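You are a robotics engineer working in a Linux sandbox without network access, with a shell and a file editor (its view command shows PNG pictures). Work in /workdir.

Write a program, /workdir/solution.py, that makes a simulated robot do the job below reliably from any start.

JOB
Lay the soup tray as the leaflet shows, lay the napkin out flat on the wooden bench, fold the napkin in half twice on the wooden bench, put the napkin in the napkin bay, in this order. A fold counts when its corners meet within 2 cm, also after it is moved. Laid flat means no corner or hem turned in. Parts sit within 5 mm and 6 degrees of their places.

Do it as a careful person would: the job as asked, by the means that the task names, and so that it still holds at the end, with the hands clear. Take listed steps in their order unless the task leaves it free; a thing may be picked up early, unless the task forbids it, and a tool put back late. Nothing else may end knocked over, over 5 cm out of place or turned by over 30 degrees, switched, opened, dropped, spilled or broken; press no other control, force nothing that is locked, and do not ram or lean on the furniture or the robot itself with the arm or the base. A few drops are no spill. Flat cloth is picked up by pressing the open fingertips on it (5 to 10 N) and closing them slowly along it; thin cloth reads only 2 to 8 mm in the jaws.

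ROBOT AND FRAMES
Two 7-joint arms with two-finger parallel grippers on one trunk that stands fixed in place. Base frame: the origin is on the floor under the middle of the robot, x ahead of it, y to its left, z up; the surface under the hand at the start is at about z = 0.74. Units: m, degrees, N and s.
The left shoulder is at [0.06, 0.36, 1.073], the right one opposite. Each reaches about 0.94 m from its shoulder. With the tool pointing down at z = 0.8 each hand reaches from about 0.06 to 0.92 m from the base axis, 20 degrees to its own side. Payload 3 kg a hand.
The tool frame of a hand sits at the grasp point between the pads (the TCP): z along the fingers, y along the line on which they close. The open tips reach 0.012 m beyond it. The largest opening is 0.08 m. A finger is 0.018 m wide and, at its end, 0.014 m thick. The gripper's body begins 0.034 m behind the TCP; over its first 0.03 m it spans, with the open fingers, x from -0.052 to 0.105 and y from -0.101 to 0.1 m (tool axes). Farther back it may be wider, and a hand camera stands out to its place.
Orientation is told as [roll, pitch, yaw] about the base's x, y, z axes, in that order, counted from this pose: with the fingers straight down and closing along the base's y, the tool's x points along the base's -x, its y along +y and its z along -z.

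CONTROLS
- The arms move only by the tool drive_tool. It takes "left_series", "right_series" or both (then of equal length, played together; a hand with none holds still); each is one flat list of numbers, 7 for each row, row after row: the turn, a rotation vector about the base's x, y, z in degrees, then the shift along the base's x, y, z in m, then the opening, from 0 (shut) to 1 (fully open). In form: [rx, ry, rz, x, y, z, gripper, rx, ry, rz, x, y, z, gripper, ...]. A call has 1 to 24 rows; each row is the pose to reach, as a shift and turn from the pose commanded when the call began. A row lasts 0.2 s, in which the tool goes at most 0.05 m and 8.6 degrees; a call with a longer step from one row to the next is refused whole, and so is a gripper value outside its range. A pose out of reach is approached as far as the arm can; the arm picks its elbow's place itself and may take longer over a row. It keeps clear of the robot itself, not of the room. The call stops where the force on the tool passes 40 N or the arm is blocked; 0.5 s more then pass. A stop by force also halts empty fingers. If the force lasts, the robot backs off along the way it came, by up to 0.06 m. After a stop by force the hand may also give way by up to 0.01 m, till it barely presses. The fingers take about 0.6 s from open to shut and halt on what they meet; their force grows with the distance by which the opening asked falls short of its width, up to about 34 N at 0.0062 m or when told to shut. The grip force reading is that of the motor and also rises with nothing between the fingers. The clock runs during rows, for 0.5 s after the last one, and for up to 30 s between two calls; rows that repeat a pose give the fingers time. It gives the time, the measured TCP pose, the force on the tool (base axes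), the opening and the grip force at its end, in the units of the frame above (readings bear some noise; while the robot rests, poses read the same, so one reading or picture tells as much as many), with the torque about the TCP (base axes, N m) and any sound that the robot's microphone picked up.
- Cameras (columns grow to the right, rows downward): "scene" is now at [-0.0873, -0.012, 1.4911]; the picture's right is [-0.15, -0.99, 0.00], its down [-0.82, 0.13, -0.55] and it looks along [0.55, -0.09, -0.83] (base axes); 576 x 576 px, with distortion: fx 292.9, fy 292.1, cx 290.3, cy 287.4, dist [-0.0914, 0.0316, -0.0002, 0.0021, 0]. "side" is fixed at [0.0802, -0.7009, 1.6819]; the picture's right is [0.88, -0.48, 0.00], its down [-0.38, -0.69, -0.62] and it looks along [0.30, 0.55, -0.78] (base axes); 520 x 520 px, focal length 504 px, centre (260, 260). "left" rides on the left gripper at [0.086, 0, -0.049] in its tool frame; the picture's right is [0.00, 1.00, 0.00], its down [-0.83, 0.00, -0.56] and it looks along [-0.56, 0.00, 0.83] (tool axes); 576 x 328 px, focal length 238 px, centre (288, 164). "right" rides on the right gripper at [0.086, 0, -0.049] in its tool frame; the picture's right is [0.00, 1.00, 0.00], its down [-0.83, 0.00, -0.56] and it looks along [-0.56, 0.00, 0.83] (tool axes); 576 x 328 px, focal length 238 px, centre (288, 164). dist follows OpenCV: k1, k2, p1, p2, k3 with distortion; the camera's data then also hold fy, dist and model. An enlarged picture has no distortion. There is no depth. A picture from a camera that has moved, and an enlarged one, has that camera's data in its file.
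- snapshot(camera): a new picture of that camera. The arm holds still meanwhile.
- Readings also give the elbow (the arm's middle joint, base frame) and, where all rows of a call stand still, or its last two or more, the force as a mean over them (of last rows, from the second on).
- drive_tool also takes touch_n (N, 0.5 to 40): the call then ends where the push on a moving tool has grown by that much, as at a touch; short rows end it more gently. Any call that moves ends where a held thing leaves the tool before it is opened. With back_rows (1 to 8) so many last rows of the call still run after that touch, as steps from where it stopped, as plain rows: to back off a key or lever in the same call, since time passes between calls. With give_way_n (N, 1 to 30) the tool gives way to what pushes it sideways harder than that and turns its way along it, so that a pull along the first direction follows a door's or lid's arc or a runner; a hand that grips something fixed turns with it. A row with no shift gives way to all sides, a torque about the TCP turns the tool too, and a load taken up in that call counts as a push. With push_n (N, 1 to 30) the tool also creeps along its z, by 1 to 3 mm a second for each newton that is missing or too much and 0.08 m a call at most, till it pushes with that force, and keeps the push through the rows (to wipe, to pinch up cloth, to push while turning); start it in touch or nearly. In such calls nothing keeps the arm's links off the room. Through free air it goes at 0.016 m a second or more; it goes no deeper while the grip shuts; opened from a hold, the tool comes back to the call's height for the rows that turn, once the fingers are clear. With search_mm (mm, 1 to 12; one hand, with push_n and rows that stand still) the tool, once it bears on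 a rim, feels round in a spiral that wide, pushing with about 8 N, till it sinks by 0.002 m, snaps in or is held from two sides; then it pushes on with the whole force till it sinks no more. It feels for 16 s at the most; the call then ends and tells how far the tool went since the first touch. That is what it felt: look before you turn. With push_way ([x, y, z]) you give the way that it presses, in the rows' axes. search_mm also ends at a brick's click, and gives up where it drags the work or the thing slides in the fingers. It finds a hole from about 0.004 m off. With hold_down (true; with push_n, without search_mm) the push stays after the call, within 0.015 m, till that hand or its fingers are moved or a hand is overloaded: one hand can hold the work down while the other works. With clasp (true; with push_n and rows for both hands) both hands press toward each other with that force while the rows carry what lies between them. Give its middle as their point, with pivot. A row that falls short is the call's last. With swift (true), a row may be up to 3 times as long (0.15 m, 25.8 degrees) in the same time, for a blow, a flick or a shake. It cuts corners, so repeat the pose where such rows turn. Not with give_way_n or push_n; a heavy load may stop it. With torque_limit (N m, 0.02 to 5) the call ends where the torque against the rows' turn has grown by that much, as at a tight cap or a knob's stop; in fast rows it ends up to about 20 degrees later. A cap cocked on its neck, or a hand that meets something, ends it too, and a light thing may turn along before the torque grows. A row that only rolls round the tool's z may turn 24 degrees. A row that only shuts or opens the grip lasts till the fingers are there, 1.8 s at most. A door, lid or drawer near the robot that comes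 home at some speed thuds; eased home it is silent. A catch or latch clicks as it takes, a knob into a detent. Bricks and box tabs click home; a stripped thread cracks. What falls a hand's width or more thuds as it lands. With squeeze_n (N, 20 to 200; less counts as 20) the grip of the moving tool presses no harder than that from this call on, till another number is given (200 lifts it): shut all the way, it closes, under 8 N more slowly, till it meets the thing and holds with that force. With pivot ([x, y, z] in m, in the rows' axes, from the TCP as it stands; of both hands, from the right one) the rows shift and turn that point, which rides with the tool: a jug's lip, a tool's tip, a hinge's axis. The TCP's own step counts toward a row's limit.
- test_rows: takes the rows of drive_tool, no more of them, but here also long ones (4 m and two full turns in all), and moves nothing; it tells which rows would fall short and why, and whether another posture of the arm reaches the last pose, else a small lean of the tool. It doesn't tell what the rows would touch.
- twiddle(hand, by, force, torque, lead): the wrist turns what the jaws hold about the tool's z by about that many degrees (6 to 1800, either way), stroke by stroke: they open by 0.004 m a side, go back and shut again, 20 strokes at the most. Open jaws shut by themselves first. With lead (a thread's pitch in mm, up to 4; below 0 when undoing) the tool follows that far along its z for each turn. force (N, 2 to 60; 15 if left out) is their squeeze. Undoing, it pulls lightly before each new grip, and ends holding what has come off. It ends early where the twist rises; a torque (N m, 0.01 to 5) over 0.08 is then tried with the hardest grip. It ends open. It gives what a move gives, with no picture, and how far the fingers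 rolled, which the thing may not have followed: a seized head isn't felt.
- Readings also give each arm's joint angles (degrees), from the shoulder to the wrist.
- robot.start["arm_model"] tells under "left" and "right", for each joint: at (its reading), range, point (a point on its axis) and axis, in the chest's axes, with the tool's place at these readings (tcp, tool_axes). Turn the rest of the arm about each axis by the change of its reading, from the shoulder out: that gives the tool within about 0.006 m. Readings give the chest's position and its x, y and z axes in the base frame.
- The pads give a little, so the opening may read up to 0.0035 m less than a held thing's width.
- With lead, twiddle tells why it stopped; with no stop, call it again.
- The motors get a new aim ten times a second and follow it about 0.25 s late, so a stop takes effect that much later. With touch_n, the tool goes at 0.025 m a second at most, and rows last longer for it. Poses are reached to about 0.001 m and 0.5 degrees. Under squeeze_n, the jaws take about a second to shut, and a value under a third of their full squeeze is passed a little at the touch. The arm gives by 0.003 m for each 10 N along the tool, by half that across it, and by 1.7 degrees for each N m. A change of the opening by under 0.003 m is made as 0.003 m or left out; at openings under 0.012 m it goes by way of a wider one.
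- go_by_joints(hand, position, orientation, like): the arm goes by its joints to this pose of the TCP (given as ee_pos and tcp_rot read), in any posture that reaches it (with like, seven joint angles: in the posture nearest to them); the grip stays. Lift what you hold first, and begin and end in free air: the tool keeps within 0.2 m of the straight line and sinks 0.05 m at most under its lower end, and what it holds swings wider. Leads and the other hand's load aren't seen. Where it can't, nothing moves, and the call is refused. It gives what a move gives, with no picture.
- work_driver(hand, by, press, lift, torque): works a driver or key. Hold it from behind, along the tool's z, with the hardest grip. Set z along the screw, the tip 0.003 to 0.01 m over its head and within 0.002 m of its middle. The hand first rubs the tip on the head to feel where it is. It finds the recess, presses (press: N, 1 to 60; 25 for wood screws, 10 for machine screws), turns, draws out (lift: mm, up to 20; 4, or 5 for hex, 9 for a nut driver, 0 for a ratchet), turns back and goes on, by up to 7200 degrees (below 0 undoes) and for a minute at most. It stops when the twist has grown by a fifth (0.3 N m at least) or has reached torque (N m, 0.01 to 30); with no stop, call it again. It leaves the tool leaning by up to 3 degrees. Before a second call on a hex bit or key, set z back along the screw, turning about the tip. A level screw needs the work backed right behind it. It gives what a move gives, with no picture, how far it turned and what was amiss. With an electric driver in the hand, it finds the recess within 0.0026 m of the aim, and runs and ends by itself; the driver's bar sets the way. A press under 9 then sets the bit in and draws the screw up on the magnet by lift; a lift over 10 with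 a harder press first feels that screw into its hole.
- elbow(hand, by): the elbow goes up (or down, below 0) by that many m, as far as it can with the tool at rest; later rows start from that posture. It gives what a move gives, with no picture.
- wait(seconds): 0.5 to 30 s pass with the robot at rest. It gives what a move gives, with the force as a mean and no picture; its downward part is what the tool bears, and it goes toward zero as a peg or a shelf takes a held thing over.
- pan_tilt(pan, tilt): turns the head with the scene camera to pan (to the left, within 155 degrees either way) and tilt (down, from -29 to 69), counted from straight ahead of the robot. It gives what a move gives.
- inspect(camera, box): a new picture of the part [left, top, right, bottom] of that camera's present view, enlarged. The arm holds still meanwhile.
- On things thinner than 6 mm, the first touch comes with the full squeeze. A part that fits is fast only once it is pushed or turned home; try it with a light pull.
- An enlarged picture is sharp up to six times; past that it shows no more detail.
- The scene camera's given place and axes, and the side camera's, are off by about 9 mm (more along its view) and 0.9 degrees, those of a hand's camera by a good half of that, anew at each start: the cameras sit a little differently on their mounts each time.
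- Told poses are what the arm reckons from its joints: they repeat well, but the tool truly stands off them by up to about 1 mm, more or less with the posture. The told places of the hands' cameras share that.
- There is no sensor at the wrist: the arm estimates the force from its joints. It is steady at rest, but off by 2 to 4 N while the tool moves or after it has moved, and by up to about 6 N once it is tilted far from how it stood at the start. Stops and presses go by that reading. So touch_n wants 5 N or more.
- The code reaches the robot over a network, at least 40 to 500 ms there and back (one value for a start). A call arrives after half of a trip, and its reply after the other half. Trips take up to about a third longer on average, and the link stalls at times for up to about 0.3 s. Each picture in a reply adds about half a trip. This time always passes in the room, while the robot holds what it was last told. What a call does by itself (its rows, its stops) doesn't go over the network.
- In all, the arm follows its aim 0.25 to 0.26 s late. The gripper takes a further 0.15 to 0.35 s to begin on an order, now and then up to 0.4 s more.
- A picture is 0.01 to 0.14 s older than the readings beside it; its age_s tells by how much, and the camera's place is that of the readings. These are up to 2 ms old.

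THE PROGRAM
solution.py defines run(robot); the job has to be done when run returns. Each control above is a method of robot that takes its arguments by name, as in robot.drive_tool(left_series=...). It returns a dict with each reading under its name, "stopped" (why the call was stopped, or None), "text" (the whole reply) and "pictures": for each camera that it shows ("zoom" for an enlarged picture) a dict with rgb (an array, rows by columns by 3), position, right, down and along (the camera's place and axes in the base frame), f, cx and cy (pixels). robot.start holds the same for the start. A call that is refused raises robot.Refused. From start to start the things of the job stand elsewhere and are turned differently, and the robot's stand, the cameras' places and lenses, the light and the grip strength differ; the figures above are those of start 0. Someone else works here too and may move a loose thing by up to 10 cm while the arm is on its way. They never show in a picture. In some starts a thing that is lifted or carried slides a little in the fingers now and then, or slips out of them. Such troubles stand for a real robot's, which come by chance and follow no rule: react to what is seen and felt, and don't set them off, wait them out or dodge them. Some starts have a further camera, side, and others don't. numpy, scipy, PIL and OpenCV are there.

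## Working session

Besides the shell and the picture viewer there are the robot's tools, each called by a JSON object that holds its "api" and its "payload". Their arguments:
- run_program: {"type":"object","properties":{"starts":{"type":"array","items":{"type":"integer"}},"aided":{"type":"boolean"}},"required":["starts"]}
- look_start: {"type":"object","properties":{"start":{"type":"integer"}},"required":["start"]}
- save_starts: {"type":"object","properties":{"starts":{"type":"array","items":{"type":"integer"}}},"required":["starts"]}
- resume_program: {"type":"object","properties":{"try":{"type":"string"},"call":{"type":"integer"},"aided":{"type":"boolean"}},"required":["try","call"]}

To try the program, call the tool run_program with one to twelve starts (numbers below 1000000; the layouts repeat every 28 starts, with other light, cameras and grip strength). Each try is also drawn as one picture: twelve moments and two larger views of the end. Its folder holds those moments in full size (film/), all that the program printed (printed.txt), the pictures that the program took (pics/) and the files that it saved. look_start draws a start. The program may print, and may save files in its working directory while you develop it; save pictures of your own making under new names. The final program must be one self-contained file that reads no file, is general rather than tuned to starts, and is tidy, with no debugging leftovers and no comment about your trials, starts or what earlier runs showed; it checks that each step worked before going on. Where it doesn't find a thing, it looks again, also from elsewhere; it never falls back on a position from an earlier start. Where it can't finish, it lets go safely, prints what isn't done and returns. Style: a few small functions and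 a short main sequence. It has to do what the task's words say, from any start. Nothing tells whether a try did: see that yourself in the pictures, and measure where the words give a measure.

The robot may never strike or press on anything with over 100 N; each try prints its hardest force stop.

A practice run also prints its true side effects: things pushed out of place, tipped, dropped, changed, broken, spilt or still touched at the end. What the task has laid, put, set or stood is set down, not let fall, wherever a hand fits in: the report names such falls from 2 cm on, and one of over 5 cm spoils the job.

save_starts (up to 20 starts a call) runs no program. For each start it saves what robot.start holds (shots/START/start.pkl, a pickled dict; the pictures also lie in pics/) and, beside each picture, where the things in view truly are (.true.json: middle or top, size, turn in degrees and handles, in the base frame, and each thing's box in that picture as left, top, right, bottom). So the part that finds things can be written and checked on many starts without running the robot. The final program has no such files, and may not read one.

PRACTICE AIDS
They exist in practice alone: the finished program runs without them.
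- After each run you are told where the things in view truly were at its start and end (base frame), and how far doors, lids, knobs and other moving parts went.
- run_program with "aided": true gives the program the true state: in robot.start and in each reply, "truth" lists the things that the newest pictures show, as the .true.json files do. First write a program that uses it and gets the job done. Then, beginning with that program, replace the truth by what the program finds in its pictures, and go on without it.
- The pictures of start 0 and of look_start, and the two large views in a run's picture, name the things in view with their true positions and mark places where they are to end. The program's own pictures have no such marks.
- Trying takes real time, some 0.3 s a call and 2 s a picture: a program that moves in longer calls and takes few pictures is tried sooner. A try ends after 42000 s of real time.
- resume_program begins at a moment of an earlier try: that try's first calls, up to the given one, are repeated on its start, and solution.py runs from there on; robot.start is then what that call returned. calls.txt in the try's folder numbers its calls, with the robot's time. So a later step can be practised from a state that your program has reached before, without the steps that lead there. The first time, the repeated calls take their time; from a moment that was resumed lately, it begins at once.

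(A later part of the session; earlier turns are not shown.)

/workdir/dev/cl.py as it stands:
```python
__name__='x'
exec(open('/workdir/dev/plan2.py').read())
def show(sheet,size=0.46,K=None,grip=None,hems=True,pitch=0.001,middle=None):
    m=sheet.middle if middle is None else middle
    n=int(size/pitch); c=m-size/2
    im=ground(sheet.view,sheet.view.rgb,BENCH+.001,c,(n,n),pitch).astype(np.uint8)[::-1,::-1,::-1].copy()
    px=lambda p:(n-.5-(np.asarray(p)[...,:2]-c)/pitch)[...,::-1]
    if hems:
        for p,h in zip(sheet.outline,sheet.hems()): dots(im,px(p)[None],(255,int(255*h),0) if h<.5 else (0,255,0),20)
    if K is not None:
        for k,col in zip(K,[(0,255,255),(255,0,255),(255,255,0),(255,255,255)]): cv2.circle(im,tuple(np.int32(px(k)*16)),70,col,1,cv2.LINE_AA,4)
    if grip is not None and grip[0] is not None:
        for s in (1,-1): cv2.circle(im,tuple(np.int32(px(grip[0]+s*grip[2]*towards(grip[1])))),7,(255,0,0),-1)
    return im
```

```bash
cd /workdir; for s in 0 1 3 5 6 11 12 13 15 21 23 25; do echo "== $s: $(grep -E '^(TROUBLE|STAGE|UNFINISHED|CRASH|DONE|by one|lay )' runs/060_start$s/log.txt | sed -E 's/^by one.*/1/; s/^lay .*/2/; s/^STAGE ([0-9]).*/[S\1]/; s/TROUBLE the //' | tr '\n' ',' | cut -c1-420)"; done
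```

```text
== 0: 1,2,2,napkin could not be carried,1,1,2,2,napkin could not be carried,1,2,napkin could not be carried,1,1,fingers missed the napkin,1,1,2,UNFINISHED out of practice time,
== 1: 1,2,fingers missed the napkin,2,napkin could not be carried,1,2,napkin could not be carried,2,napkin could not be carried,1,2,napkin could not be carried,2,napkin could not be carried,1,2,napkin could not be carried,1,napkin could not be carried,1,1,UNFINISHED out of practice time,
== 3: 1,2,[S0],[S1],[S2],second fold is not even,2,napkin could not be carried,1,fingers missed the napkin,1,2,napkin could not be carried,1,2,napkin could not be carried,1,1,2,napkin could not be carried,1,UNFINISHED out of practice time,
== 5: 1,hands cannot get to the napkin,1,1,2,napkin could not be carried,1,2,napkin could not be carried,1,2,napkin could not be carried,1,2,napkin could not be carried,1,2,napkin could not be carried,1,UNFINISHED out of practice time,
== 6: 1,2,napkin could not be carried,1,2,napkin could not be carried,1,1,fingers missed the napkin,1,2,napkin could not be set down,2,napkin could not be carried,2,napkin could not be carried,1,2,napkin could not be carried,1,2,napkin could not be carried,1,UNFINISHED out of practice time,
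== 11: 1,fingers missed the napkin,1,1,1,1,1,1,2,fingers missed the napkin,1,1,fingers missed the napkin,1,1,fingers missed the napkin,1,1,1,1,1,2,fingers missed the napkin,UNFINISHED out of practice time,
== 12: 1,2,fingers missed the napkin,2,napkin could not be carried,1,2,napkin could not be carried,1,2,fingers missed the napkin,2,fingers missed the napkin,2,napkin could not be carried,1,2,2,napkin could not be carried,1,fingers missed the napkin,1,2,napkin could not be carried,UNFINISHED out of practice time,
== 13: 1,2,napkin could not be carried,1,1,1,2,napkin could not be carried,1,1,1,1,2,napkin could not be carried,1,2,napkin could not be carried,1,fingers missed the napkin,1,2,fingers missed the napkin,UNFINISHED out of practice time,
== 15: 1,1,2,fingers missed the napkin,2,fingers missed the napkin,1,fingers missed the napkin,2,napkin could not be carried,1,2,2,fingers missed the napkin,2,napkin could not be carried,1,1,2,napkin could not be carried,1,1,fingers missed the napkin,1,UNFINISHED out of practice time,
== 21: 1,2,2,2,fingers missed the napkin,2,napkin could not be carried,1,2,napkin could not be carried,1,1,1,1,2,fingers missed the napkin,2,napkin could not be carried,1,UNFINISHED out of practice time,
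== 23: 1,fingers missed the napkin,1,1,2,fingers missed the napkin,1,fingers missed the napkin,1,1,2,fingers missed the napkin,1,2,napkin could not be carried,1,fingers missed the napkin,1,2,napkin could not be carried,2,napkin could not be carried,1,1,fingers missed the napkin,UNFINISHED out of practice time,
== 25: 1,2,napkin could not be carried,1,2,napkin could not be carried,UNFINISHED the napkin was not found,
```

```bash
cd /workdir; python dev/sheets.py 150 060_start0 060_start1 060_start3 060_start5 060_start6 060_start25 2>&1 | tail -3
```

```text
(no output)
```

View /workdir/view/a.png

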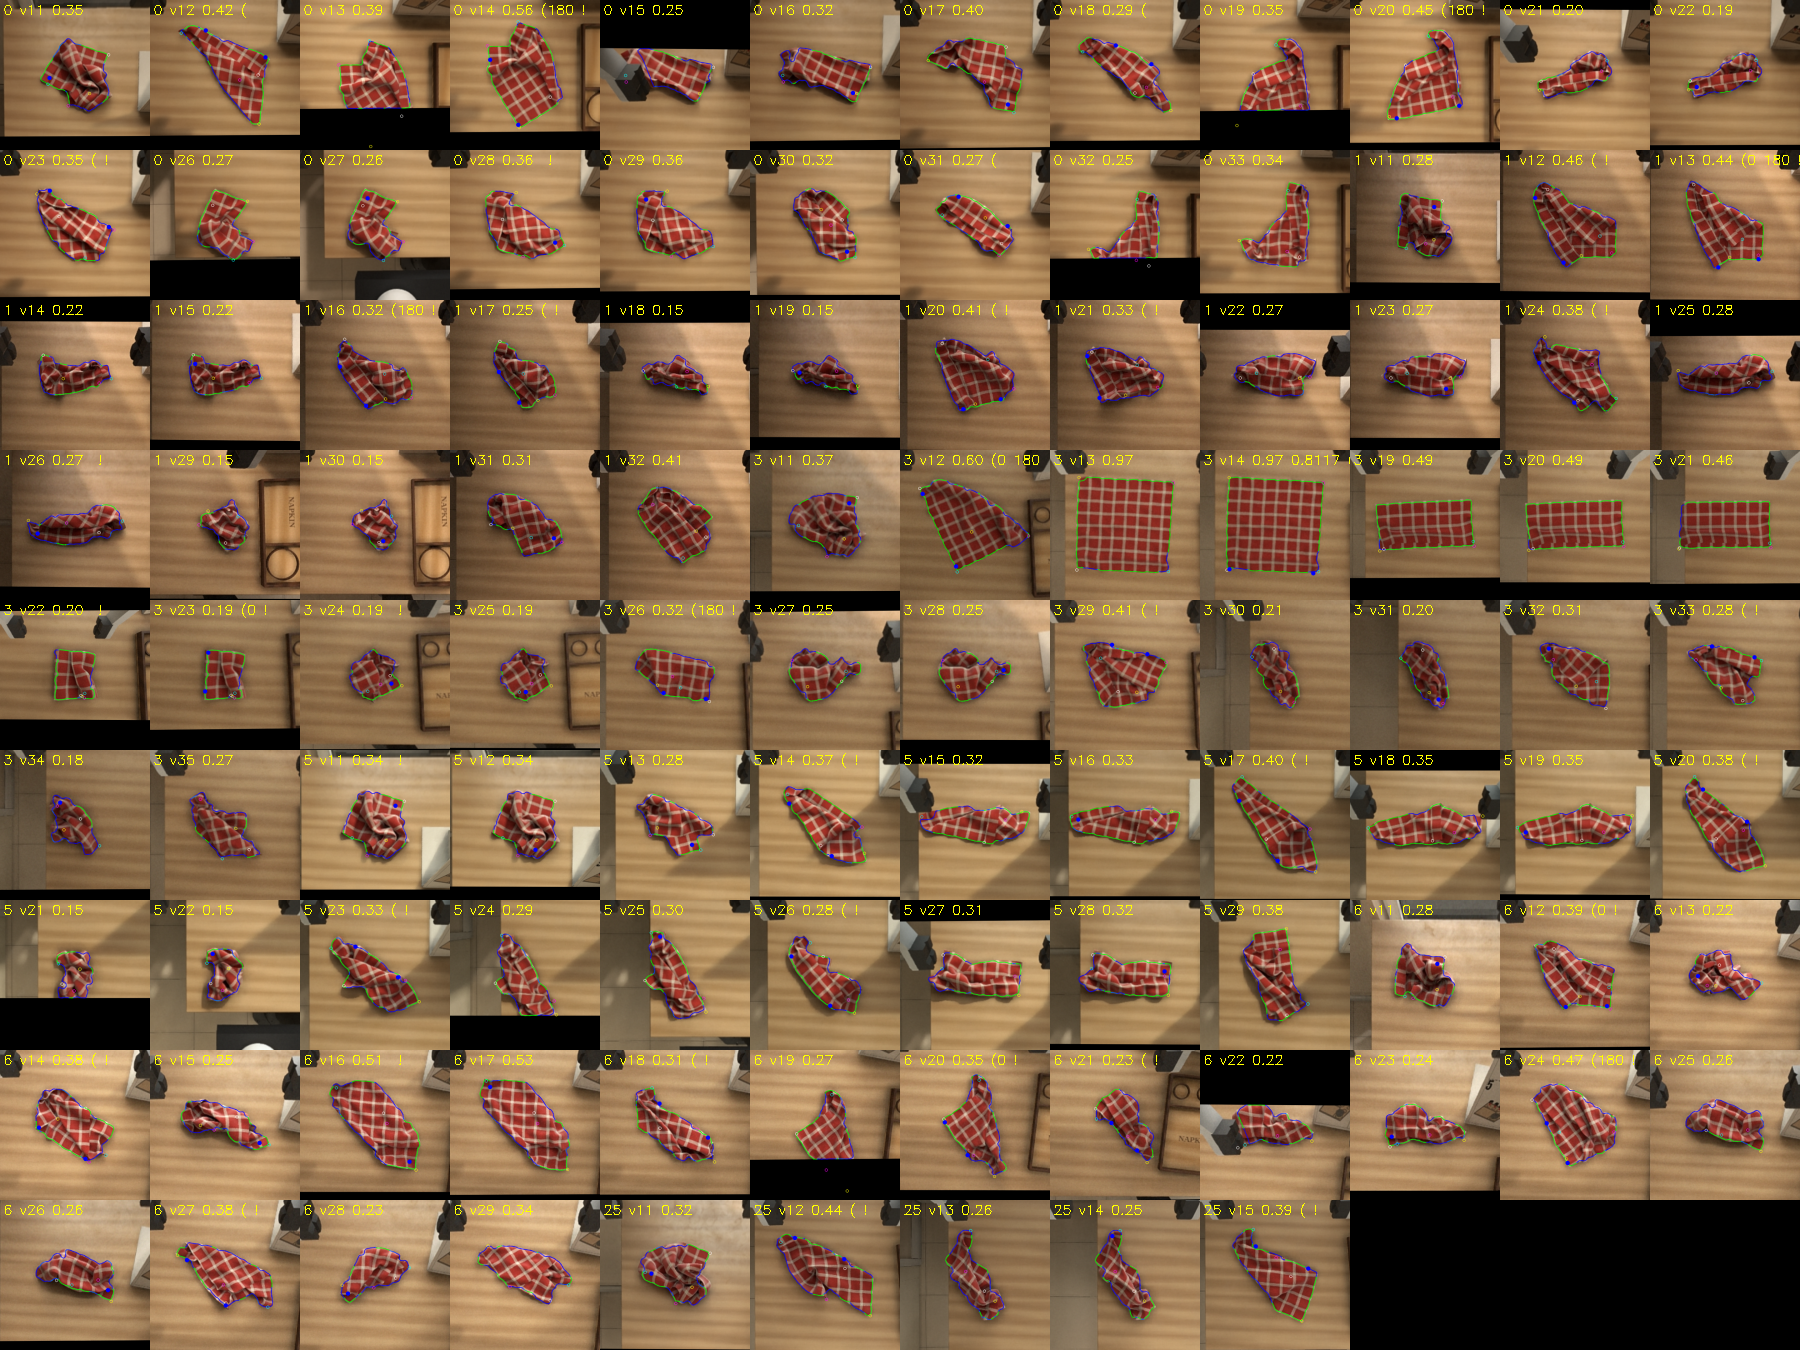

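```bash
cd /workdir; ls part dev dev/exp tools | head -120; wc -l part/*; cat part/80_holding.py
```

```text
dev:
cl.py
cloth_run.py
exp
hooks.py
labelled.pkl
lib.py
mock.py
mounts.pkl
plan.py
plan2.py
prof.py
res.sh
room.py
sheets.py
sv.py
t1.py
t10.py
t11.py
t12.py
t13.py
t14.py
t2.py
t3.py
t4.py
t5.py
t6.py
t7.py
t8.py
t9.py
tips.pkl
trayfit.py
traymeasure.py
trayx.npy

dev/exp:
e48.py
e49.py
e50.py
e51.py
e54.py
e55.py
e57.py
e58.py
e59.py
prim.py
prim2.py
prim3.py

part:
10_basics.py
20_views.py
25_arms.py
30_tray.py
40_ware.py
45_find.py
50_bench.py
60_laying.py
70_napkin.py
80_holding.py
82_spreading.py
85_folding.py
90_main.py

tools:
data.py
ed.py
lg.sh
mont.py
sum.sh
truth.py
   68 part/10_basics.py
   98 part/20_views.py
  159 part/25_arms.py
  126 part/30_tray.py
   93 part/40_ware.py
  150 part/45_find.py
  232 part/50_bench.py
  215 part/60_laying.py
  102 part/70_napkin.py
  178 part/80_holding.py
  138 part/82_spreading.py
  169 part/85_folding.py
   15 part/90_main.py
 1743 total


# ---------------------------------------------------------------- handling the napkin

# The fingers gather a pleat that is PLEAT wide, FOOT from the hem and INSET from the corner.
PLEAT, FOOT, INSET = 0.036, 0.020, 0.011
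STANDBY = (np.array([0.38, -0.18, 1.03]), tool(60))
KNOB = dict(tilt=20, push=12)  # DEV


def fingertips(xy, z, rotation, way=0, tilt=0):
    """The pose with the fingertips z above this place of the bench and the hand leant by tilt towards way."""
    rotation = turn(at(towards(way + 90), 0), tilt) @ rotation
    return at(xy, BENCH + z) - 0.012 * rotation[:, 2], rotation


class Hold:
    """Both hands at a hem, half a span from its middle. line runs from right to left hand, way out over the hem."""

    def __init__(self, middle, line, side, half):
        self.middle, self.line, self.side, self.half, self.way = np.asarray(middle), line, side, half, line + 90 * side
        self.ends = dict(zip(HANDS, middle + half * np.outer([1, -1], towards(line))))

    @classmethod
    def between(cls, a, b, inset=0.0):
        """The hold on the hem from a to b that has the cloth on its left."""
        line = (heading(b - a) + 22) % 180 - 22
        return cls((a + b) / 2, line, -np.sign(towards(line) @ (b - a)), distance(a, b) / 2 - inset)

    def to(self, middle, line):
        return Hold(middle, line, self.side, self.half)

    def corners(self):
        return dict(zip(HANDS, self.middle + (self.half + INSET) * np.outer([1, -1], towards(self.line))))

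    def poses(self, out=0.0, z=0.0, tilt=0, opening=0.0):
        """The inner fingers behind the pleat, or so far out from there. The hands lean apart for room and reach."""
        poses = {}
        for hand, outward in zip(HANDS, (self.line, self.line + 180)):
            xy = self.ends[hand] + (out + opening / 2 - PLEAT - FOOT) * towards(self.way)
            lean = max(15 * ramp(self.half, 0.11, 0.06), 20 * ramp(distance(xy, SHOULDER[hand]), 0.765, 0.83))
            pose = fingertips(xy - 0.009 * min(lean / 10, 1) * towards(outward), z + 0.009 * np.sin(np.radians(lean)),
                              tool(outward + 180, -lean), self.way, tilt)
            poses[hand] = eased(hand, *pose) if z > 0.05 else pose
        return poses

    def __str__(self):  # DEV
        return _fmt((self.middle, float(self.line), int(self.side), self.half))  # DEV


def effort(relief, poses):
    """The cost of pressing in these poses: by room, by reach, and by how cramped it is near the left shoulder."""
    cost = 0
    for hand, (position, rotation) in poses.items():
        strained, near = strain(hand, position, rotation), distance(position - 0.207 * rotation[:, 2], SHOULDER["left"])
        cost += relief.crowding(hand_points(PLEAT) @ rotation.T + position) + 1.5 * strained ** 2 + 40 * max(strained - 0.9, 0)
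        cost += 50 * max(0.43 - near, 0) if hand == "left" else 150 * max(0.34 - near, 0)
    return cost


def hold_effort(relief, hold):
    slant = max(15 - hold.line, hold.line - 115, 0)
    return effort(relief, hold.poses(z=0.008, opening=PLEAT)) + (slant / 9) ** 2


def is_free(bench, relief, points, margin):
    """Whether all these places are on the bare bench."""
    on_bench = (points[:, 0] > bench.front + margin) & (points[:, 1] < bench.left - margin)
    return on_bench.all() and relief.grown[(-1, *cells(points))].max() < BENCH + 0.005


def survey(bench):
    """The places where the napkin can be spread: for each, {way: (cost, hold)} for the hems that face these ways."""
    relief, squares = bench.relief(), []
    points = box((-0.155, -0.155, 0), (0.155, 0.155, 0), 0.03)
    for x, y, slope in itertools.product(np.arange(0.18, 0.4, 0.025), np.arange(0.18, 0.46, 0.025), range(0, 90, 10)):
        middle = np.array([bench.front + x, bench.left - y])
        if is_free(bench, relief, on_tray([*middle, slope], points), 0.015):
            holds = {way: Hold.between(*(middle + SIDE / 2 ** 0.5 * towards(way + a) for a in (-45, 45)), INSET)
                     for way in range(slope, 360, 90)}
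            squares.append({way: (hold_effort(relief, hold), hold) for way, hold in holds.items()})
    require(squares, "there is no room on the bench for the napkin")
    return squares


def holding(arms):
    return [hand for hand in HANDS if 0.0006 < arms.width(hand) < 0.012 and arms.opening[hand] == 0]


def hover(bench, poses, opening):
    """Bring the hands to these poses from above, one after the other and each in its natural posture."""
    arms, middle = bench.arms, np.mean([position for position, _ in poses.values()], axis=0)
    for hand, (position, rotation) in poses.items():
        above = eased(hand, at(position + 0.05 * unit(position - middle), BENCH + 0.17), rotation)
        bench.travel(hand, *above, opening)
        arms.repose(hand, *above)
    lower = {hand: (at(position, max(position[2], BENCH + 0.06)), rotation) for hand, (position, rotation) in poses.items()}
    require(not arms.go(lower, poses, hold=1), "the hands cannot get to the napkin")


def press(arms, hands, push=6):
    """Set the fingertips down from just above the cloth."""
    arms.go({hand: () for hand in hands}, rows=5, push_n=6)
    if push > 6:
        arms.go({hand: () for hand in hands}, rows=4, push_n=push)


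def work_fingers(arms, hands, opening, outward, push=6):
    """Open or close the fingers slowly while they press; with outward, only the finger on that side moves."""
    goal = {hand: (arms.pose(hand)[0] + at((opening - arms.opening[hand]) / 2 * outward, 0), None, opening) for hand in hands}
    arms.go(goal, rows=10, hold=2 * (opening > 0.012), push_n=push)


def pinch(arms, hands, outward):
    """Press the open fingertips on the cloth, close them slowly along it and grip what they have gathered."""
    press(arms, hands)
    work_fingers(arms, hands, 0.008, outward)
    arms.go({hand: (arms.pose(hand)[0] + 0.001 * UP, None, 0.0) for hand in hands}, hold=2)
    if any(arms.state[hand + "_grip_force"] < 15 for hand in hands):
        arms.go({hand: (arms.pose(hand)[0] + 0.002 * UP,) for hand in hands}, hold=3)
    note_cloth(arms, "pinched")  # DEV
    require(holding(arms) == list(hands), "the fingers missed the napkin")


def withdraw(bench):
    """Set down any cloth that is still held, open the fingers, and take the hands up and the right one away."""
    arms, relief, held = bench.arms, bench.relief(), holding(bench.arms)
    if held:
        poses = {hand: arms.pose(hand) for hand in held}
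        drop = -max(relief.rise(hand_points(PLEAT) @ r.T + p)[1] for p, r in poses.values()) - 0.006
        arms.go({hand: (position - max(drop, 0) * UP,) for hand, (position, _) in poses.items()}, step=0.03)
        arms.go({hand: (None, None, 0.03) for hand in held}, rows=3)
    low = {hand: arms.pose(hand) for hand in HANDS if arms.pose(hand)[0][2] < BENCH + 0.08}
    if low:
        arms.go({hand: (at(position, BENCH + 0.09) - 0.02 * rotation[:, 2],) for hand, (position, rotation) in low.items()}, rows=3)
    if arms.pose("right")[0][1] > STANDBY[0][1] + 0.02:
        bench.travel("right", *STANDBY)


def aim_at_corners(bench, hold):
    """The hold on the two corners that the hands' cameras show about at those of this one."""
    corners = [Sheet(bench.look(hand), xy, BENCH + 0.001).corner_near(xy, (hold.way, heading(xy - hold.middle)))
               for hand, xy in hold.corners().items()]
    note_corners(hold, corners)  # DEV
    require(all(corner is not None for corner in corners), "the napkin's corners are not where they should be")
    return Hold((corners[0] + corners[1]) / 2, heading(corners[0] - corners[1]), hold.side, distance(*corners) / 2 - INSET)


def take(bench, hold, at_corners=False):
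    """Pinch up a pleat behind the hem with both hands. Returns the hold as it was taken."""
    hover(bench, hold.poses(z=0.045, opening=PLEAT), PLEAT)
    if at_corners:
        hold = aim_at_corners(bench, hold)
    require(not bench.arms.go(hold.poses(z=0.012, opening=PLEAT), hold=1), "the hands cannot get to the napkin")
    pinch(bench.arms, HANDS, towards(hold.way))
    return hold


def carry(arms, hold, end, out):
    """Lift the napkin till it hangs free, and bring it so far out from where the hold is to end."""
    height, start, goal = SIDE - PLEAT - FOOT + 0.035, hold.middle - 0.08 * towards(hold.way), end.middle + out * towards(end.way)
    shares = np.linspace(0, 1, int(abs(end.line - hold.line) / 15) + 2)
    holds = [hold.to(start + s * (goal - start), hold.line + s * (end.line - hold.line)) for s in shares]
    stopped = arms.go(hold.poses(z=0.04), *(step.poses(z=height) for step in holds), step=0.04, hold=3)
    note_cloth(arms, "hang")  # DEV
    require(not stopped and holding(arms) == list(HANDS), "the napkin could not be carried")


def set_down(arms, end):
    """Set the held hem down with its foot outwards, and draw the pleat flat again with the outer fingers."""
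    tilt = -KNOB["tilt"]
    stopped = arms.go(end.poses(-0.008, 0.032, tilt), end.poses(0, 0.022, tilt), end.poses(0, 0.011, tilt), end.poses(0, 0.007), step=0.02, hold=1)
    note_snap(arms, "low")  # DEV
    require(not stopped and holding(arms) == list(HANDS), "the napkin could not be set down")
    press(arms, HANDS, KNOB["push"])
    note_snap(arms, "down")  # DEV
    work_fingers(arms, HANDS, PLEAT + 0.004, towards(end.way), KNOB["push"])
    note_snap(arms, "opened", end)  # DEV
```

```bash
cd /workdir; cat part/82_spreading.py; cat part/85_folding.py
```

```text
# ---------------------------------------------------------------- spreading the napkin

def sides_of(corners):
    return np.linalg.norm(np.roll(corners, -1, 0) - corners, axis=1)


def is_flat(sheet):
    """Whether the whole napkin shows, with all four corners out."""
    if sheet.share < 0.9:
        return False
    corners = sheet.corners(90)
    gaps = np.linalg.norm(corners[:, None] - sheet.outline, axis=2).min(1)
    note("flat?", sheet.share, sides_of(corners), gaps, sheet.hems().mean())  # DEV
    return sheet.share > 0.95 and sides_of(corners).min() > 0.96 * SIDE and gaps.max() < 0.011


def choose_hold(bench, sheet, failed, last):
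    """The best hold on one hem: wide, at corners, and rather not on the hem that was held last.

    Returns it and the ways, counted from its line, that the corners in it face; or None.
    """
    relief, points, count = bench.relief(), sheet.outline.copy(), len(sheet.outline)
    is_tip = np.zeros(count, bool)
    for k, point in sheet.tips().items():
        points[np.arange(k - 2, k + 3) % count], is_tip[np.arange(k - 2, k + 3) % count] = point, True
    first, steps = (index.ravel() for index in np.mgrid[0:count, 36:min(count // 2, 82) + 1])
    final = (first + steps) % count
    a, b = points[first], points[final]
    chords, along = np.linalg.norm(b - a, axis=1), unit(b - a)
    inward = along[:, ::-1] * [-1, 1]
    sums = np.cumsum(np.tile(np.maximum(sheet.hems(), 0.65 * sheet.grain()), 2))
    score = ramp((sums[first + steps - 5] - sums[first + 5]) / (steps - 10), 0.35, 0.9)
    score *= (0.004 * steps < 1.04 * chords) & (chords < 1.03 * SIDE)
    for end, index, way in ((a, first, 1), (b, final, -1)):
        score *= (unit(points[(index + 6 * way) % count] - end) * way * along).sum(1) > 0.93
        for depth in (0.012, PLEAT + FOOT + 0.008):
            score *= sheet.sample(sheet.mask, end + 0.008 * way * along + depth * inward) > 0
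    score *= chords + 0.07 * is_tip[first] * (is_tip[final] | (along @ towards(68) > 0)) + 0.07 * is_tip[final]
    if last is not None:
        score *= np.where(inward @ towards(last.way) < -0.8, 0.55, 1)
    for hold in failed:
        score *= (np.linalg.norm((a + b) / 2 - hold.middle, axis=1) > 0.025) | (abs(chords / 2 - INSET - hold.half) > 0.02)
    best, seen = (0.035, None), set()
    for k in np.argsort(-score)[:np.count_nonzero(score)]:
        if score[k] > best[0] and (key := (first[k] // 3, final[k] // 3)) not in seen:
            seen.add(key)
            hold = Hold.between(a[k], b[k], INSET)
            if is_free(bench, relief, np.array([a[k], b[k]]), 0.005) and (value := score[k] * (1 - hold_effort(relief, hold) / 16)) > best[0]:
                best = value, (hold, [90 + 90 * side * hold.side for side, index in ((-1, first[k]), (1, final[k])) if is_tip[index]])
    note("choice", best[0], best[1] and (str(best[1][0]), best[1][1], hold_effort(relief, best[1][0])), is_tip.sum() // 5)  # DEV
    return best[1]


def plan_lay(relief, squares, hold, corners):
    """Where this hold is to end, so that the hem wanted next is within reach: that at a held corner, if only one is held."""
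    options = []
    for hems in squares:
        for way, (_, hem) in hems.items():
            if hem.side == hold.side:
                end = hold.to(hem.middle + ((hem.half - hold.half) * towards(hem.line + corners[0]) if len(corners) == 1 else 0), hem.line)
                beside = min(hems[round(hem.line + a) % 360][0] for a in corners or (0, 180))
                later = 0.3 * min(hems[(way + 180) % 360][0], 12) + 0.1 * min(beside, 12) if hold.half > 0.12 else min(beside, 20)
                options.append((hold_effort(relief, end) + later, end))
    note("lay", *(lambda c, e: (str(e), c))(*min(options, key=lambda option: option[0])))  # DEV
    return min(options, key=lambda option: option[0])[1]


def lay_by_two(bench, hold, end):
    """Lift the napkin by its hem and draw it out on the bench."""
    arms, length = bench.arms, SIDE - PLEAT - FOOT
    take(bench, hold)
    carry(arms, hold, end, -length - 0.035)
    arms.go(*(end.poses(-0.015 - 1.08 * (z - 0.02), z) for z in np.linspace(length, 0.05, 4)), step=0.04)
    set_down(arms, end)


def choose_pinch(bench, sheet, failed):
    """The left hand's pose for a pinch at a corner of the cloth, or else at its edge."""
    def cost(option):
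        xy, extra, pose = option
        return effort(relief, {"left": pose}) + extra - 10 * distance(xy, sheet.middle) + 8 * sum(distance(xy, p) < 0.02 for p in failed)

    relief, tips, options = bench.relief(), sheet.tips(), []
    for k in [*tips, *range(0, len(sheet.outline), 6)]:
        xy = sheet.outline[k] + 0.028 * sheet.inward[k]
        if sheet.sample(sheet.mask, xy + 0.012 * towards(np.arange(0, 360, 60)).T).all() and xy[0] > bench.front + 0.03 and xy[1] < bench.left - 0.03:
            z, bearing = 0.016 + 0.008 * bench.is_on_tray(xy), heading(xy - SHOULDER["left"][:2])
            options += [(xy, 4 * (k not in tips) + abs(lean) / 20, fingertips(xy, z, tool(bearing + yaw, lean)))
                        for yaw, lean in ((0, 0), (-60, 0), (-120, 0), (60, 0), (0, -12), (0, -20), (-170, 20), (-170, 30))]
    require(options, "the napkin lies where it cannot be picked up")
    note("by one", min(map(cost, options)), min(options, key=cost)[:2])  # DEV
    return min(options, key=cost)[2]


def lay_by_one(bench, pose, middle):
    """Lift the napkin with the left hand and draw it out aslant over this middle."""
    arms, way, length = bench.arms, 50, 0.39
    end = middle + 0.18 * towards(way)
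    hover(bench, {"left": pose}, 0.04)
    pinch(arms, ["left"], np.zeros(2))
    lift = [(pose[0] + 0.1 * UP, pose[1]), (at(pose[0][:2] + 0.3 * (middle - pose[0][:2]), BENCH + length + 0.05), pose[1])]
    slope = [fingertips(end - z * towards(way), z, tool(way - 90)) for z in (length + 0.02, 0.3, 0.2, 0.1, 0.008)]
    stopped = arms.go(*({"left": eased("left", *step)} for step in lift + slope[:1]), step=0.04, hold=2)
    require(not stopped and not arms.go(*({"left": eased("left", *step)} for step in slope[1:]), step=0.04), "the napkin could not be carried")
    press(arms, ["left"])
    work_fingers(arms, ["left"], 0.04, np.zeros(2))


def spread(bench, squares, near):
    """Lay the napkin out again and again, each time by a longer stretch of hem, till it lies flat."""
    best = min(squares, key=lambda hems: sum(min(cost, 10) for cost, _ in hems.values()))
    middle, holds, pinches, last, most, stalled = np.mean([hold.middle for _, hold in best.values()], axis=0), [], [], None, 0, 0
    for _ in range(20):
        sheet = look_at_napkin(bench, near)
        if is_flat(sheet):
            return sheet
        require(_D["sim"] < _D.get("limit", 1e9), "out of practice time")  # DEV
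        most, stalled = (sheet.share, 0) if sheet.share > most + 0.05 else (most, stalled + 1)
        choice = choose_hold(bench, sheet, holds[-3:], last) if stalled < 5 else None
        try:
            if choice:
                holds.append(choice[0])
                end = plan_lay(bench.relief(), squares, *choice)
                lay_by_two(bench, choice[0], end)
                holds, pinches, last = [], [], end
            else:
                pose = choose_pinch(bench, sheet, pinches)
                pinches.append(pose[0])
                lay_by_one(bench, pose, middle)
                holds, pinches, last, most = [], [], None, 0
            near = middle
        except Unfinished as trouble:
            note("TROUBLE", trouble)  # DEV
            near = sheet.middle
        withdraw(bench)
    raise Unfinished("the napkin could not be laid flat")


# ---------------------------------------------------------------- folding the napkin

# A folded napkin is taken by its faces where it juts out over the bench's left edge, ASIDE from its corners.
JUT, ASIDE = 0.027, 0.062


def plan_fold(relief, squares, corners):
    """The hem by which the flat napkin is best taken, and where it is to end on the opposite one."""
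    ends = [(cost + abs(end.line - 90) / 6 + 20 * abs(end.poses()["left"][0][0] - 0.52), end) for hems in squares for cost, end in hems.values()]
    holds = [Hold.between(corners[k - 1], corners[k], INSET) for k in range(4)]
    options = [(hold_effort(relief, hold) + 0.3 * hold.side, hold) for hold in holds]
    return min(((a + b, hold, end) for a, hold in options for b, end in ends if end.side == hold.side), key=lambda option: option[0])[1:]


def fold_once(bench, squares, sheet):
    """Lift the flat napkin by two corners, lay half of it down, and bring them back onto the other two.

    Returns the strip and the way that its open edge faces.
    """
    arms, reach = bench.arms, PLEAT + FOOT
    hold, end = plan_fold(bench.relief(), squares, sheet.corners(90))
    note("fold 1", str(hold), hold_effort(bench.relief(), hold), str(end), hold_effort(bench.relief(), end))  # DEV
    hold = take(bench, hold, at_corners=True)
    end = hold.to(end.middle, end.line)
    carry(arms, hold, end, reach + 0.07)
    arms.go(end.poses(reach + 0.01, SIDE - reach - 0.017), end.poses(reach - 0.175, SIDE - reach - 0.162), step=0.03)
    arms.go(end.poses(reach - 0.15, 0.11), end.poses(-0.04, 0.06), step=0.03, hold=2)
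    note_cloth(arms, "half")  # DEV
    lower = aim_at_corners(bench, end)
    end = hold.to(lower.middle + 0.006 * towards(lower.way), lower.line)
    set_down(arms, end)
    withdraw(bench)
    strip = look_at_napkin(bench, end.middle - SIDE / 4 * towards(end.way), 0.33)
    corners = strip.corners(end.way + 90)
    note("strip", sides_of(corners), (corners[:2] - lower.middle) @ towards(lower.way), strip.share)  # DEV
    note_fold(1)  # DEV
    require(np.all(abs(sides_of(corners) - [SIDE, SIDE / 2, SIDE, SIDE / 2]) < 0.017), "the first fold is not even")
    return strip, end.way


def slide(bench, start, end, spin):
    """Press the open left fingertips on the napkin and draw it along, turning it by spin."""
    arms = bench.arms
    hover(bench, {"left": fingertips(start, 0.014, tool(-spin / 2))}, 0.05)
    press(arms, ["left"])
    z = arms.pose("left")[0][2]
    arms.go({"left": (at(end, z), tool(spin / 2))}, rows=int(max(distance(start, end) / 0.012, abs(spin) / 4)) + 1, hold=2, push_n=6)
    withdraw(bench)


def bring_to_edge(bench, sheet, way):
    """Slide the napkin till its side that faces way juts out. Returns its corners, those of that side first and as if level."""
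    corners = sheet.corners(way + 90)
    lengths = sides_of(corners)[[3, 1], None]
    for _ in range(4):
        along = unit((corners[:2] - corners[:1:-1]).sum(0))
        corners[:2] = corners[:1:-1] + lengths * along
        front, spin = corners[:2].mean(0), (270 - heading(along)) % 360 - 180
        note("edge", front[1] - bench.left, spin, corners)  # DEV
        if abs(front[1] - bench.left - JUT) < 0.007 and abs(spin) < 7:
            return corners
        start = front - 0.07 * along
        end = np.array([np.clip(start[0], 0.5, 0.6), bench.left + JUT - 0.07])
        slide(bench, start, end, spin)
        corners = look_at_napkin(bench, end + [0, 0.07 - lengths.mean() / 2], 0.2 + lengths.mean() / 2.3).corners(180)
    raise Unfinished("the napkin could not be brought to the bench's edge")


def take_by_faces(bench, corners, side):
    """Grip the drooping side from below and above, near its far (side 1) or near corner. Returns where the fingertips are."""
    arms, along = bench.arms, unit((corners[:2] - corners[:1:-1]).sum(0))
    way, xy = heading(along), corners[int(side < 0)] + side * ASIDE * unit(corners[1] - corners[0])
    xy += along * (bench.left + 0.005 - xy[1]) / along[1]

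    def jaws(out, z, opening):
        return {"left": (*fingertips(xy + (out - opening / 4) * along, z + 0.433 * opening, tool(way - 90), way, 60), opening)}

    bench.travel("left", *jaws(0.08, 0.07, 0.07)["left"])
    require(not arms.go(jaws(0.06, -0.034, 0.07), jaws(0, -0.034, 0.07), step=0.03, hold=1), "the hand cannot get to the bench's edge")
    arms.go(jaws(0, -0.002, 0.04), jaws(0, 0, 0.008), rows=4)
    arms.shut(["left"])
    note_snap(arms, "face", None, ["left"])  # DEV
    require(holding(arms) == ["left"], "the fingers missed the napkin")
    return xy


def fold_again(bench, strip, side):
    """Take the strip's left end by its faces and turn it over onto its right end."""
    arms, corners = bench.arms, bring_to_edge(bench, strip, 90)
    start, back = take_by_faces(bench, corners, side), unit((corners[:1:-1] - corners[:2]).sum(0))
    way, radius = heading(back), (corners.mean(0) - start) @ back

    def over(run, z, tilt, opening=0.0):
        return {"left": (*fingertips(start + run * back, z, tool(way + 90), way, tilt), opening)}

    arc = [(0.08, 0.02, -56), (0.5, 0.56 * radius, -30), (1, radius - 0.012, 0), (1.5, 0.62 * radius, 22), (1.86, 0.035, 22), (2, 0.012, 22)]
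    stopped = arms.go(*(over(run * radius, z, tilt) for run, z, tilt in arc), step=0.02, hold=1)
    note_snap(arms, "turned", None, ["left"])  # DEV
    require(not stopped and holding(arms) == ["left"], "the napkin could not be turned over")
    arms.go(over(2 * radius + 0.004, 0.014, 22, 0.016), rows=3, hold=2)
    note_cloth(arms, "open")  # DEV
    arms.go(over(2 * radius + 0.045, 0.014, 22, 0.016), step=0.012)
    withdraw(bench)
    quarter = look_at_napkin(bench, corners.mean(0) + SIDE / 4 * back, 0.26)
    note("quarter", sides_of(quarter.corners(90)), quarter.share)  # DEV
    note_fold(2)  # DEV
    require(np.all(abs(sides_of(quarter.corners(90)) - SIDE / 2) < 0.017), "the second fold is not even")
    return quarter


def plan_bay(bench, hang, aside):
    """The poses that lay the napkin into the bay and let go of it; it hangs so far below the fingers, so far to one side."""
    def poses(way, yaw, tilt):
        end = on_tray(bench.tray, BAY) + (hang - SIDE / 4 - 0.008) * towards(way) + aside * towards(yaw)
        steps = [(-hang + 0.005, 0.27), (-hang + 0.005, hang + 0.02), (-hang + 0.012, hang - 0.005), (-hang / 2 + 0.01, hang / 2 + 0.005),
                 (-0.01, 0.03), (0, 0.016), (0.014, 0.018)]
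        return [fingertips(end + run * towards(way), z + FLOOR - BENCH, tool(yaw), way, tilt) for run, z in steps]

    def cost(option):
        way = poses(*option)
        strained = max(strain("left", *pose) for pose in way[1:])
        crowding = max(relief.crowding(hand_points(0.016) @ rotation.T + position) for position, rotation in way[2:])
        return crowding + 1.5 * strained ** 2 + 40 * max(strained - 0.9, 0) + abs(option[2] - 22) / 20

    relief = bench.relief()
    options = [(way, way + a, tilt) for way in bench.tray[2] + np.arange(0, 360, 90) for a in (-90, 90) for tilt in (22, 12, 0, -12, -22)]
    note("bay", min(options, key=cost), min(map(cost, options)))  # DEV
    return poses(*min(options, key=cost))


def put_in_bay(bench, quarter, side):
    """Take the folded napkin by its faces next to its corners, and lay it into the bay."""
    arms, corners = bench.arms, bring_to_edge(bench, quarter, 90 - 90 * side)
    start = take_by_faces(bench, corners, side)
    way = heading((corners[:2] - corners[:1:-1]).sum(0))
    poses = plan_bay(bench, (start - corners[2:].mean(0)) @ towards(way), (start - corners.mean(0)) @ towards(way - 90))
    lift = [fingertips(start - back * towards(way), z, tool(way - 90), way, tilt) for back, z, tilt in ((0.005, 0.03, 50), (0.08, 0.12, 15), (0.12, 0.27, 0))]
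    arms.go(*({"left": pose} for pose in lift), step=0.025)
    bench.travel("left", *eased("left", *poses[0]))
    stopped = arms.go({"left": poses[1]}, step=0.035, hold=3) or arms.go(*({"left": pose} for pose in poses[2:-1]), step=0.015, hold=1)
    note_snap(arms, "in bay", None, ["left"])  # DEV
    require(not stopped and holding(arms) == ["left"], "the napkin could not be carried")
    arms.go({"left": (None, None, 0.016)}, rows=3, hold=2)
    arms.go({"left": poses[-1]}, step=0.012)
    withdraw(bench)
    sheet = look_at_napkin(bench, on_tray(bench.tray, BAY), 0.26)
    note("laid", sides_of(sheet.corners(bench.tray[2])), abs(in_tray(bench.tray, sheet.outline) - BAY).max(0))  # DEV
    note_fold(3)  # DEV
    require(abs(in_tray(bench.tray, sheet.outline) - BAY).max() < 0.103, "the napkin is not in its bay")


def serve_napkin(bench):
    """Spread, fold and put away the napkin; whatever does not come out well is begun anew."""
    squares, near = survey(bench), (0.8, bench.left - 0.2)
    for _ in range(6):
        sheet = spread(bench, squares, near)
        note_fold(0)  # DEV
        try:
            strip, way = fold_once(bench, squares, sheet)
            side = np.sign(towards(way)[0])
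            bench.rest("right")
            return put_in_bay(bench, fold_again(bench, strip, side), side)
        except Unfinished as trouble:
            note("TROUBLE", trouble)  # DEV
            withdraw(bench)
            near = sheet.middle
    raise Unfinished("the napkin could not be folded evenly")
```

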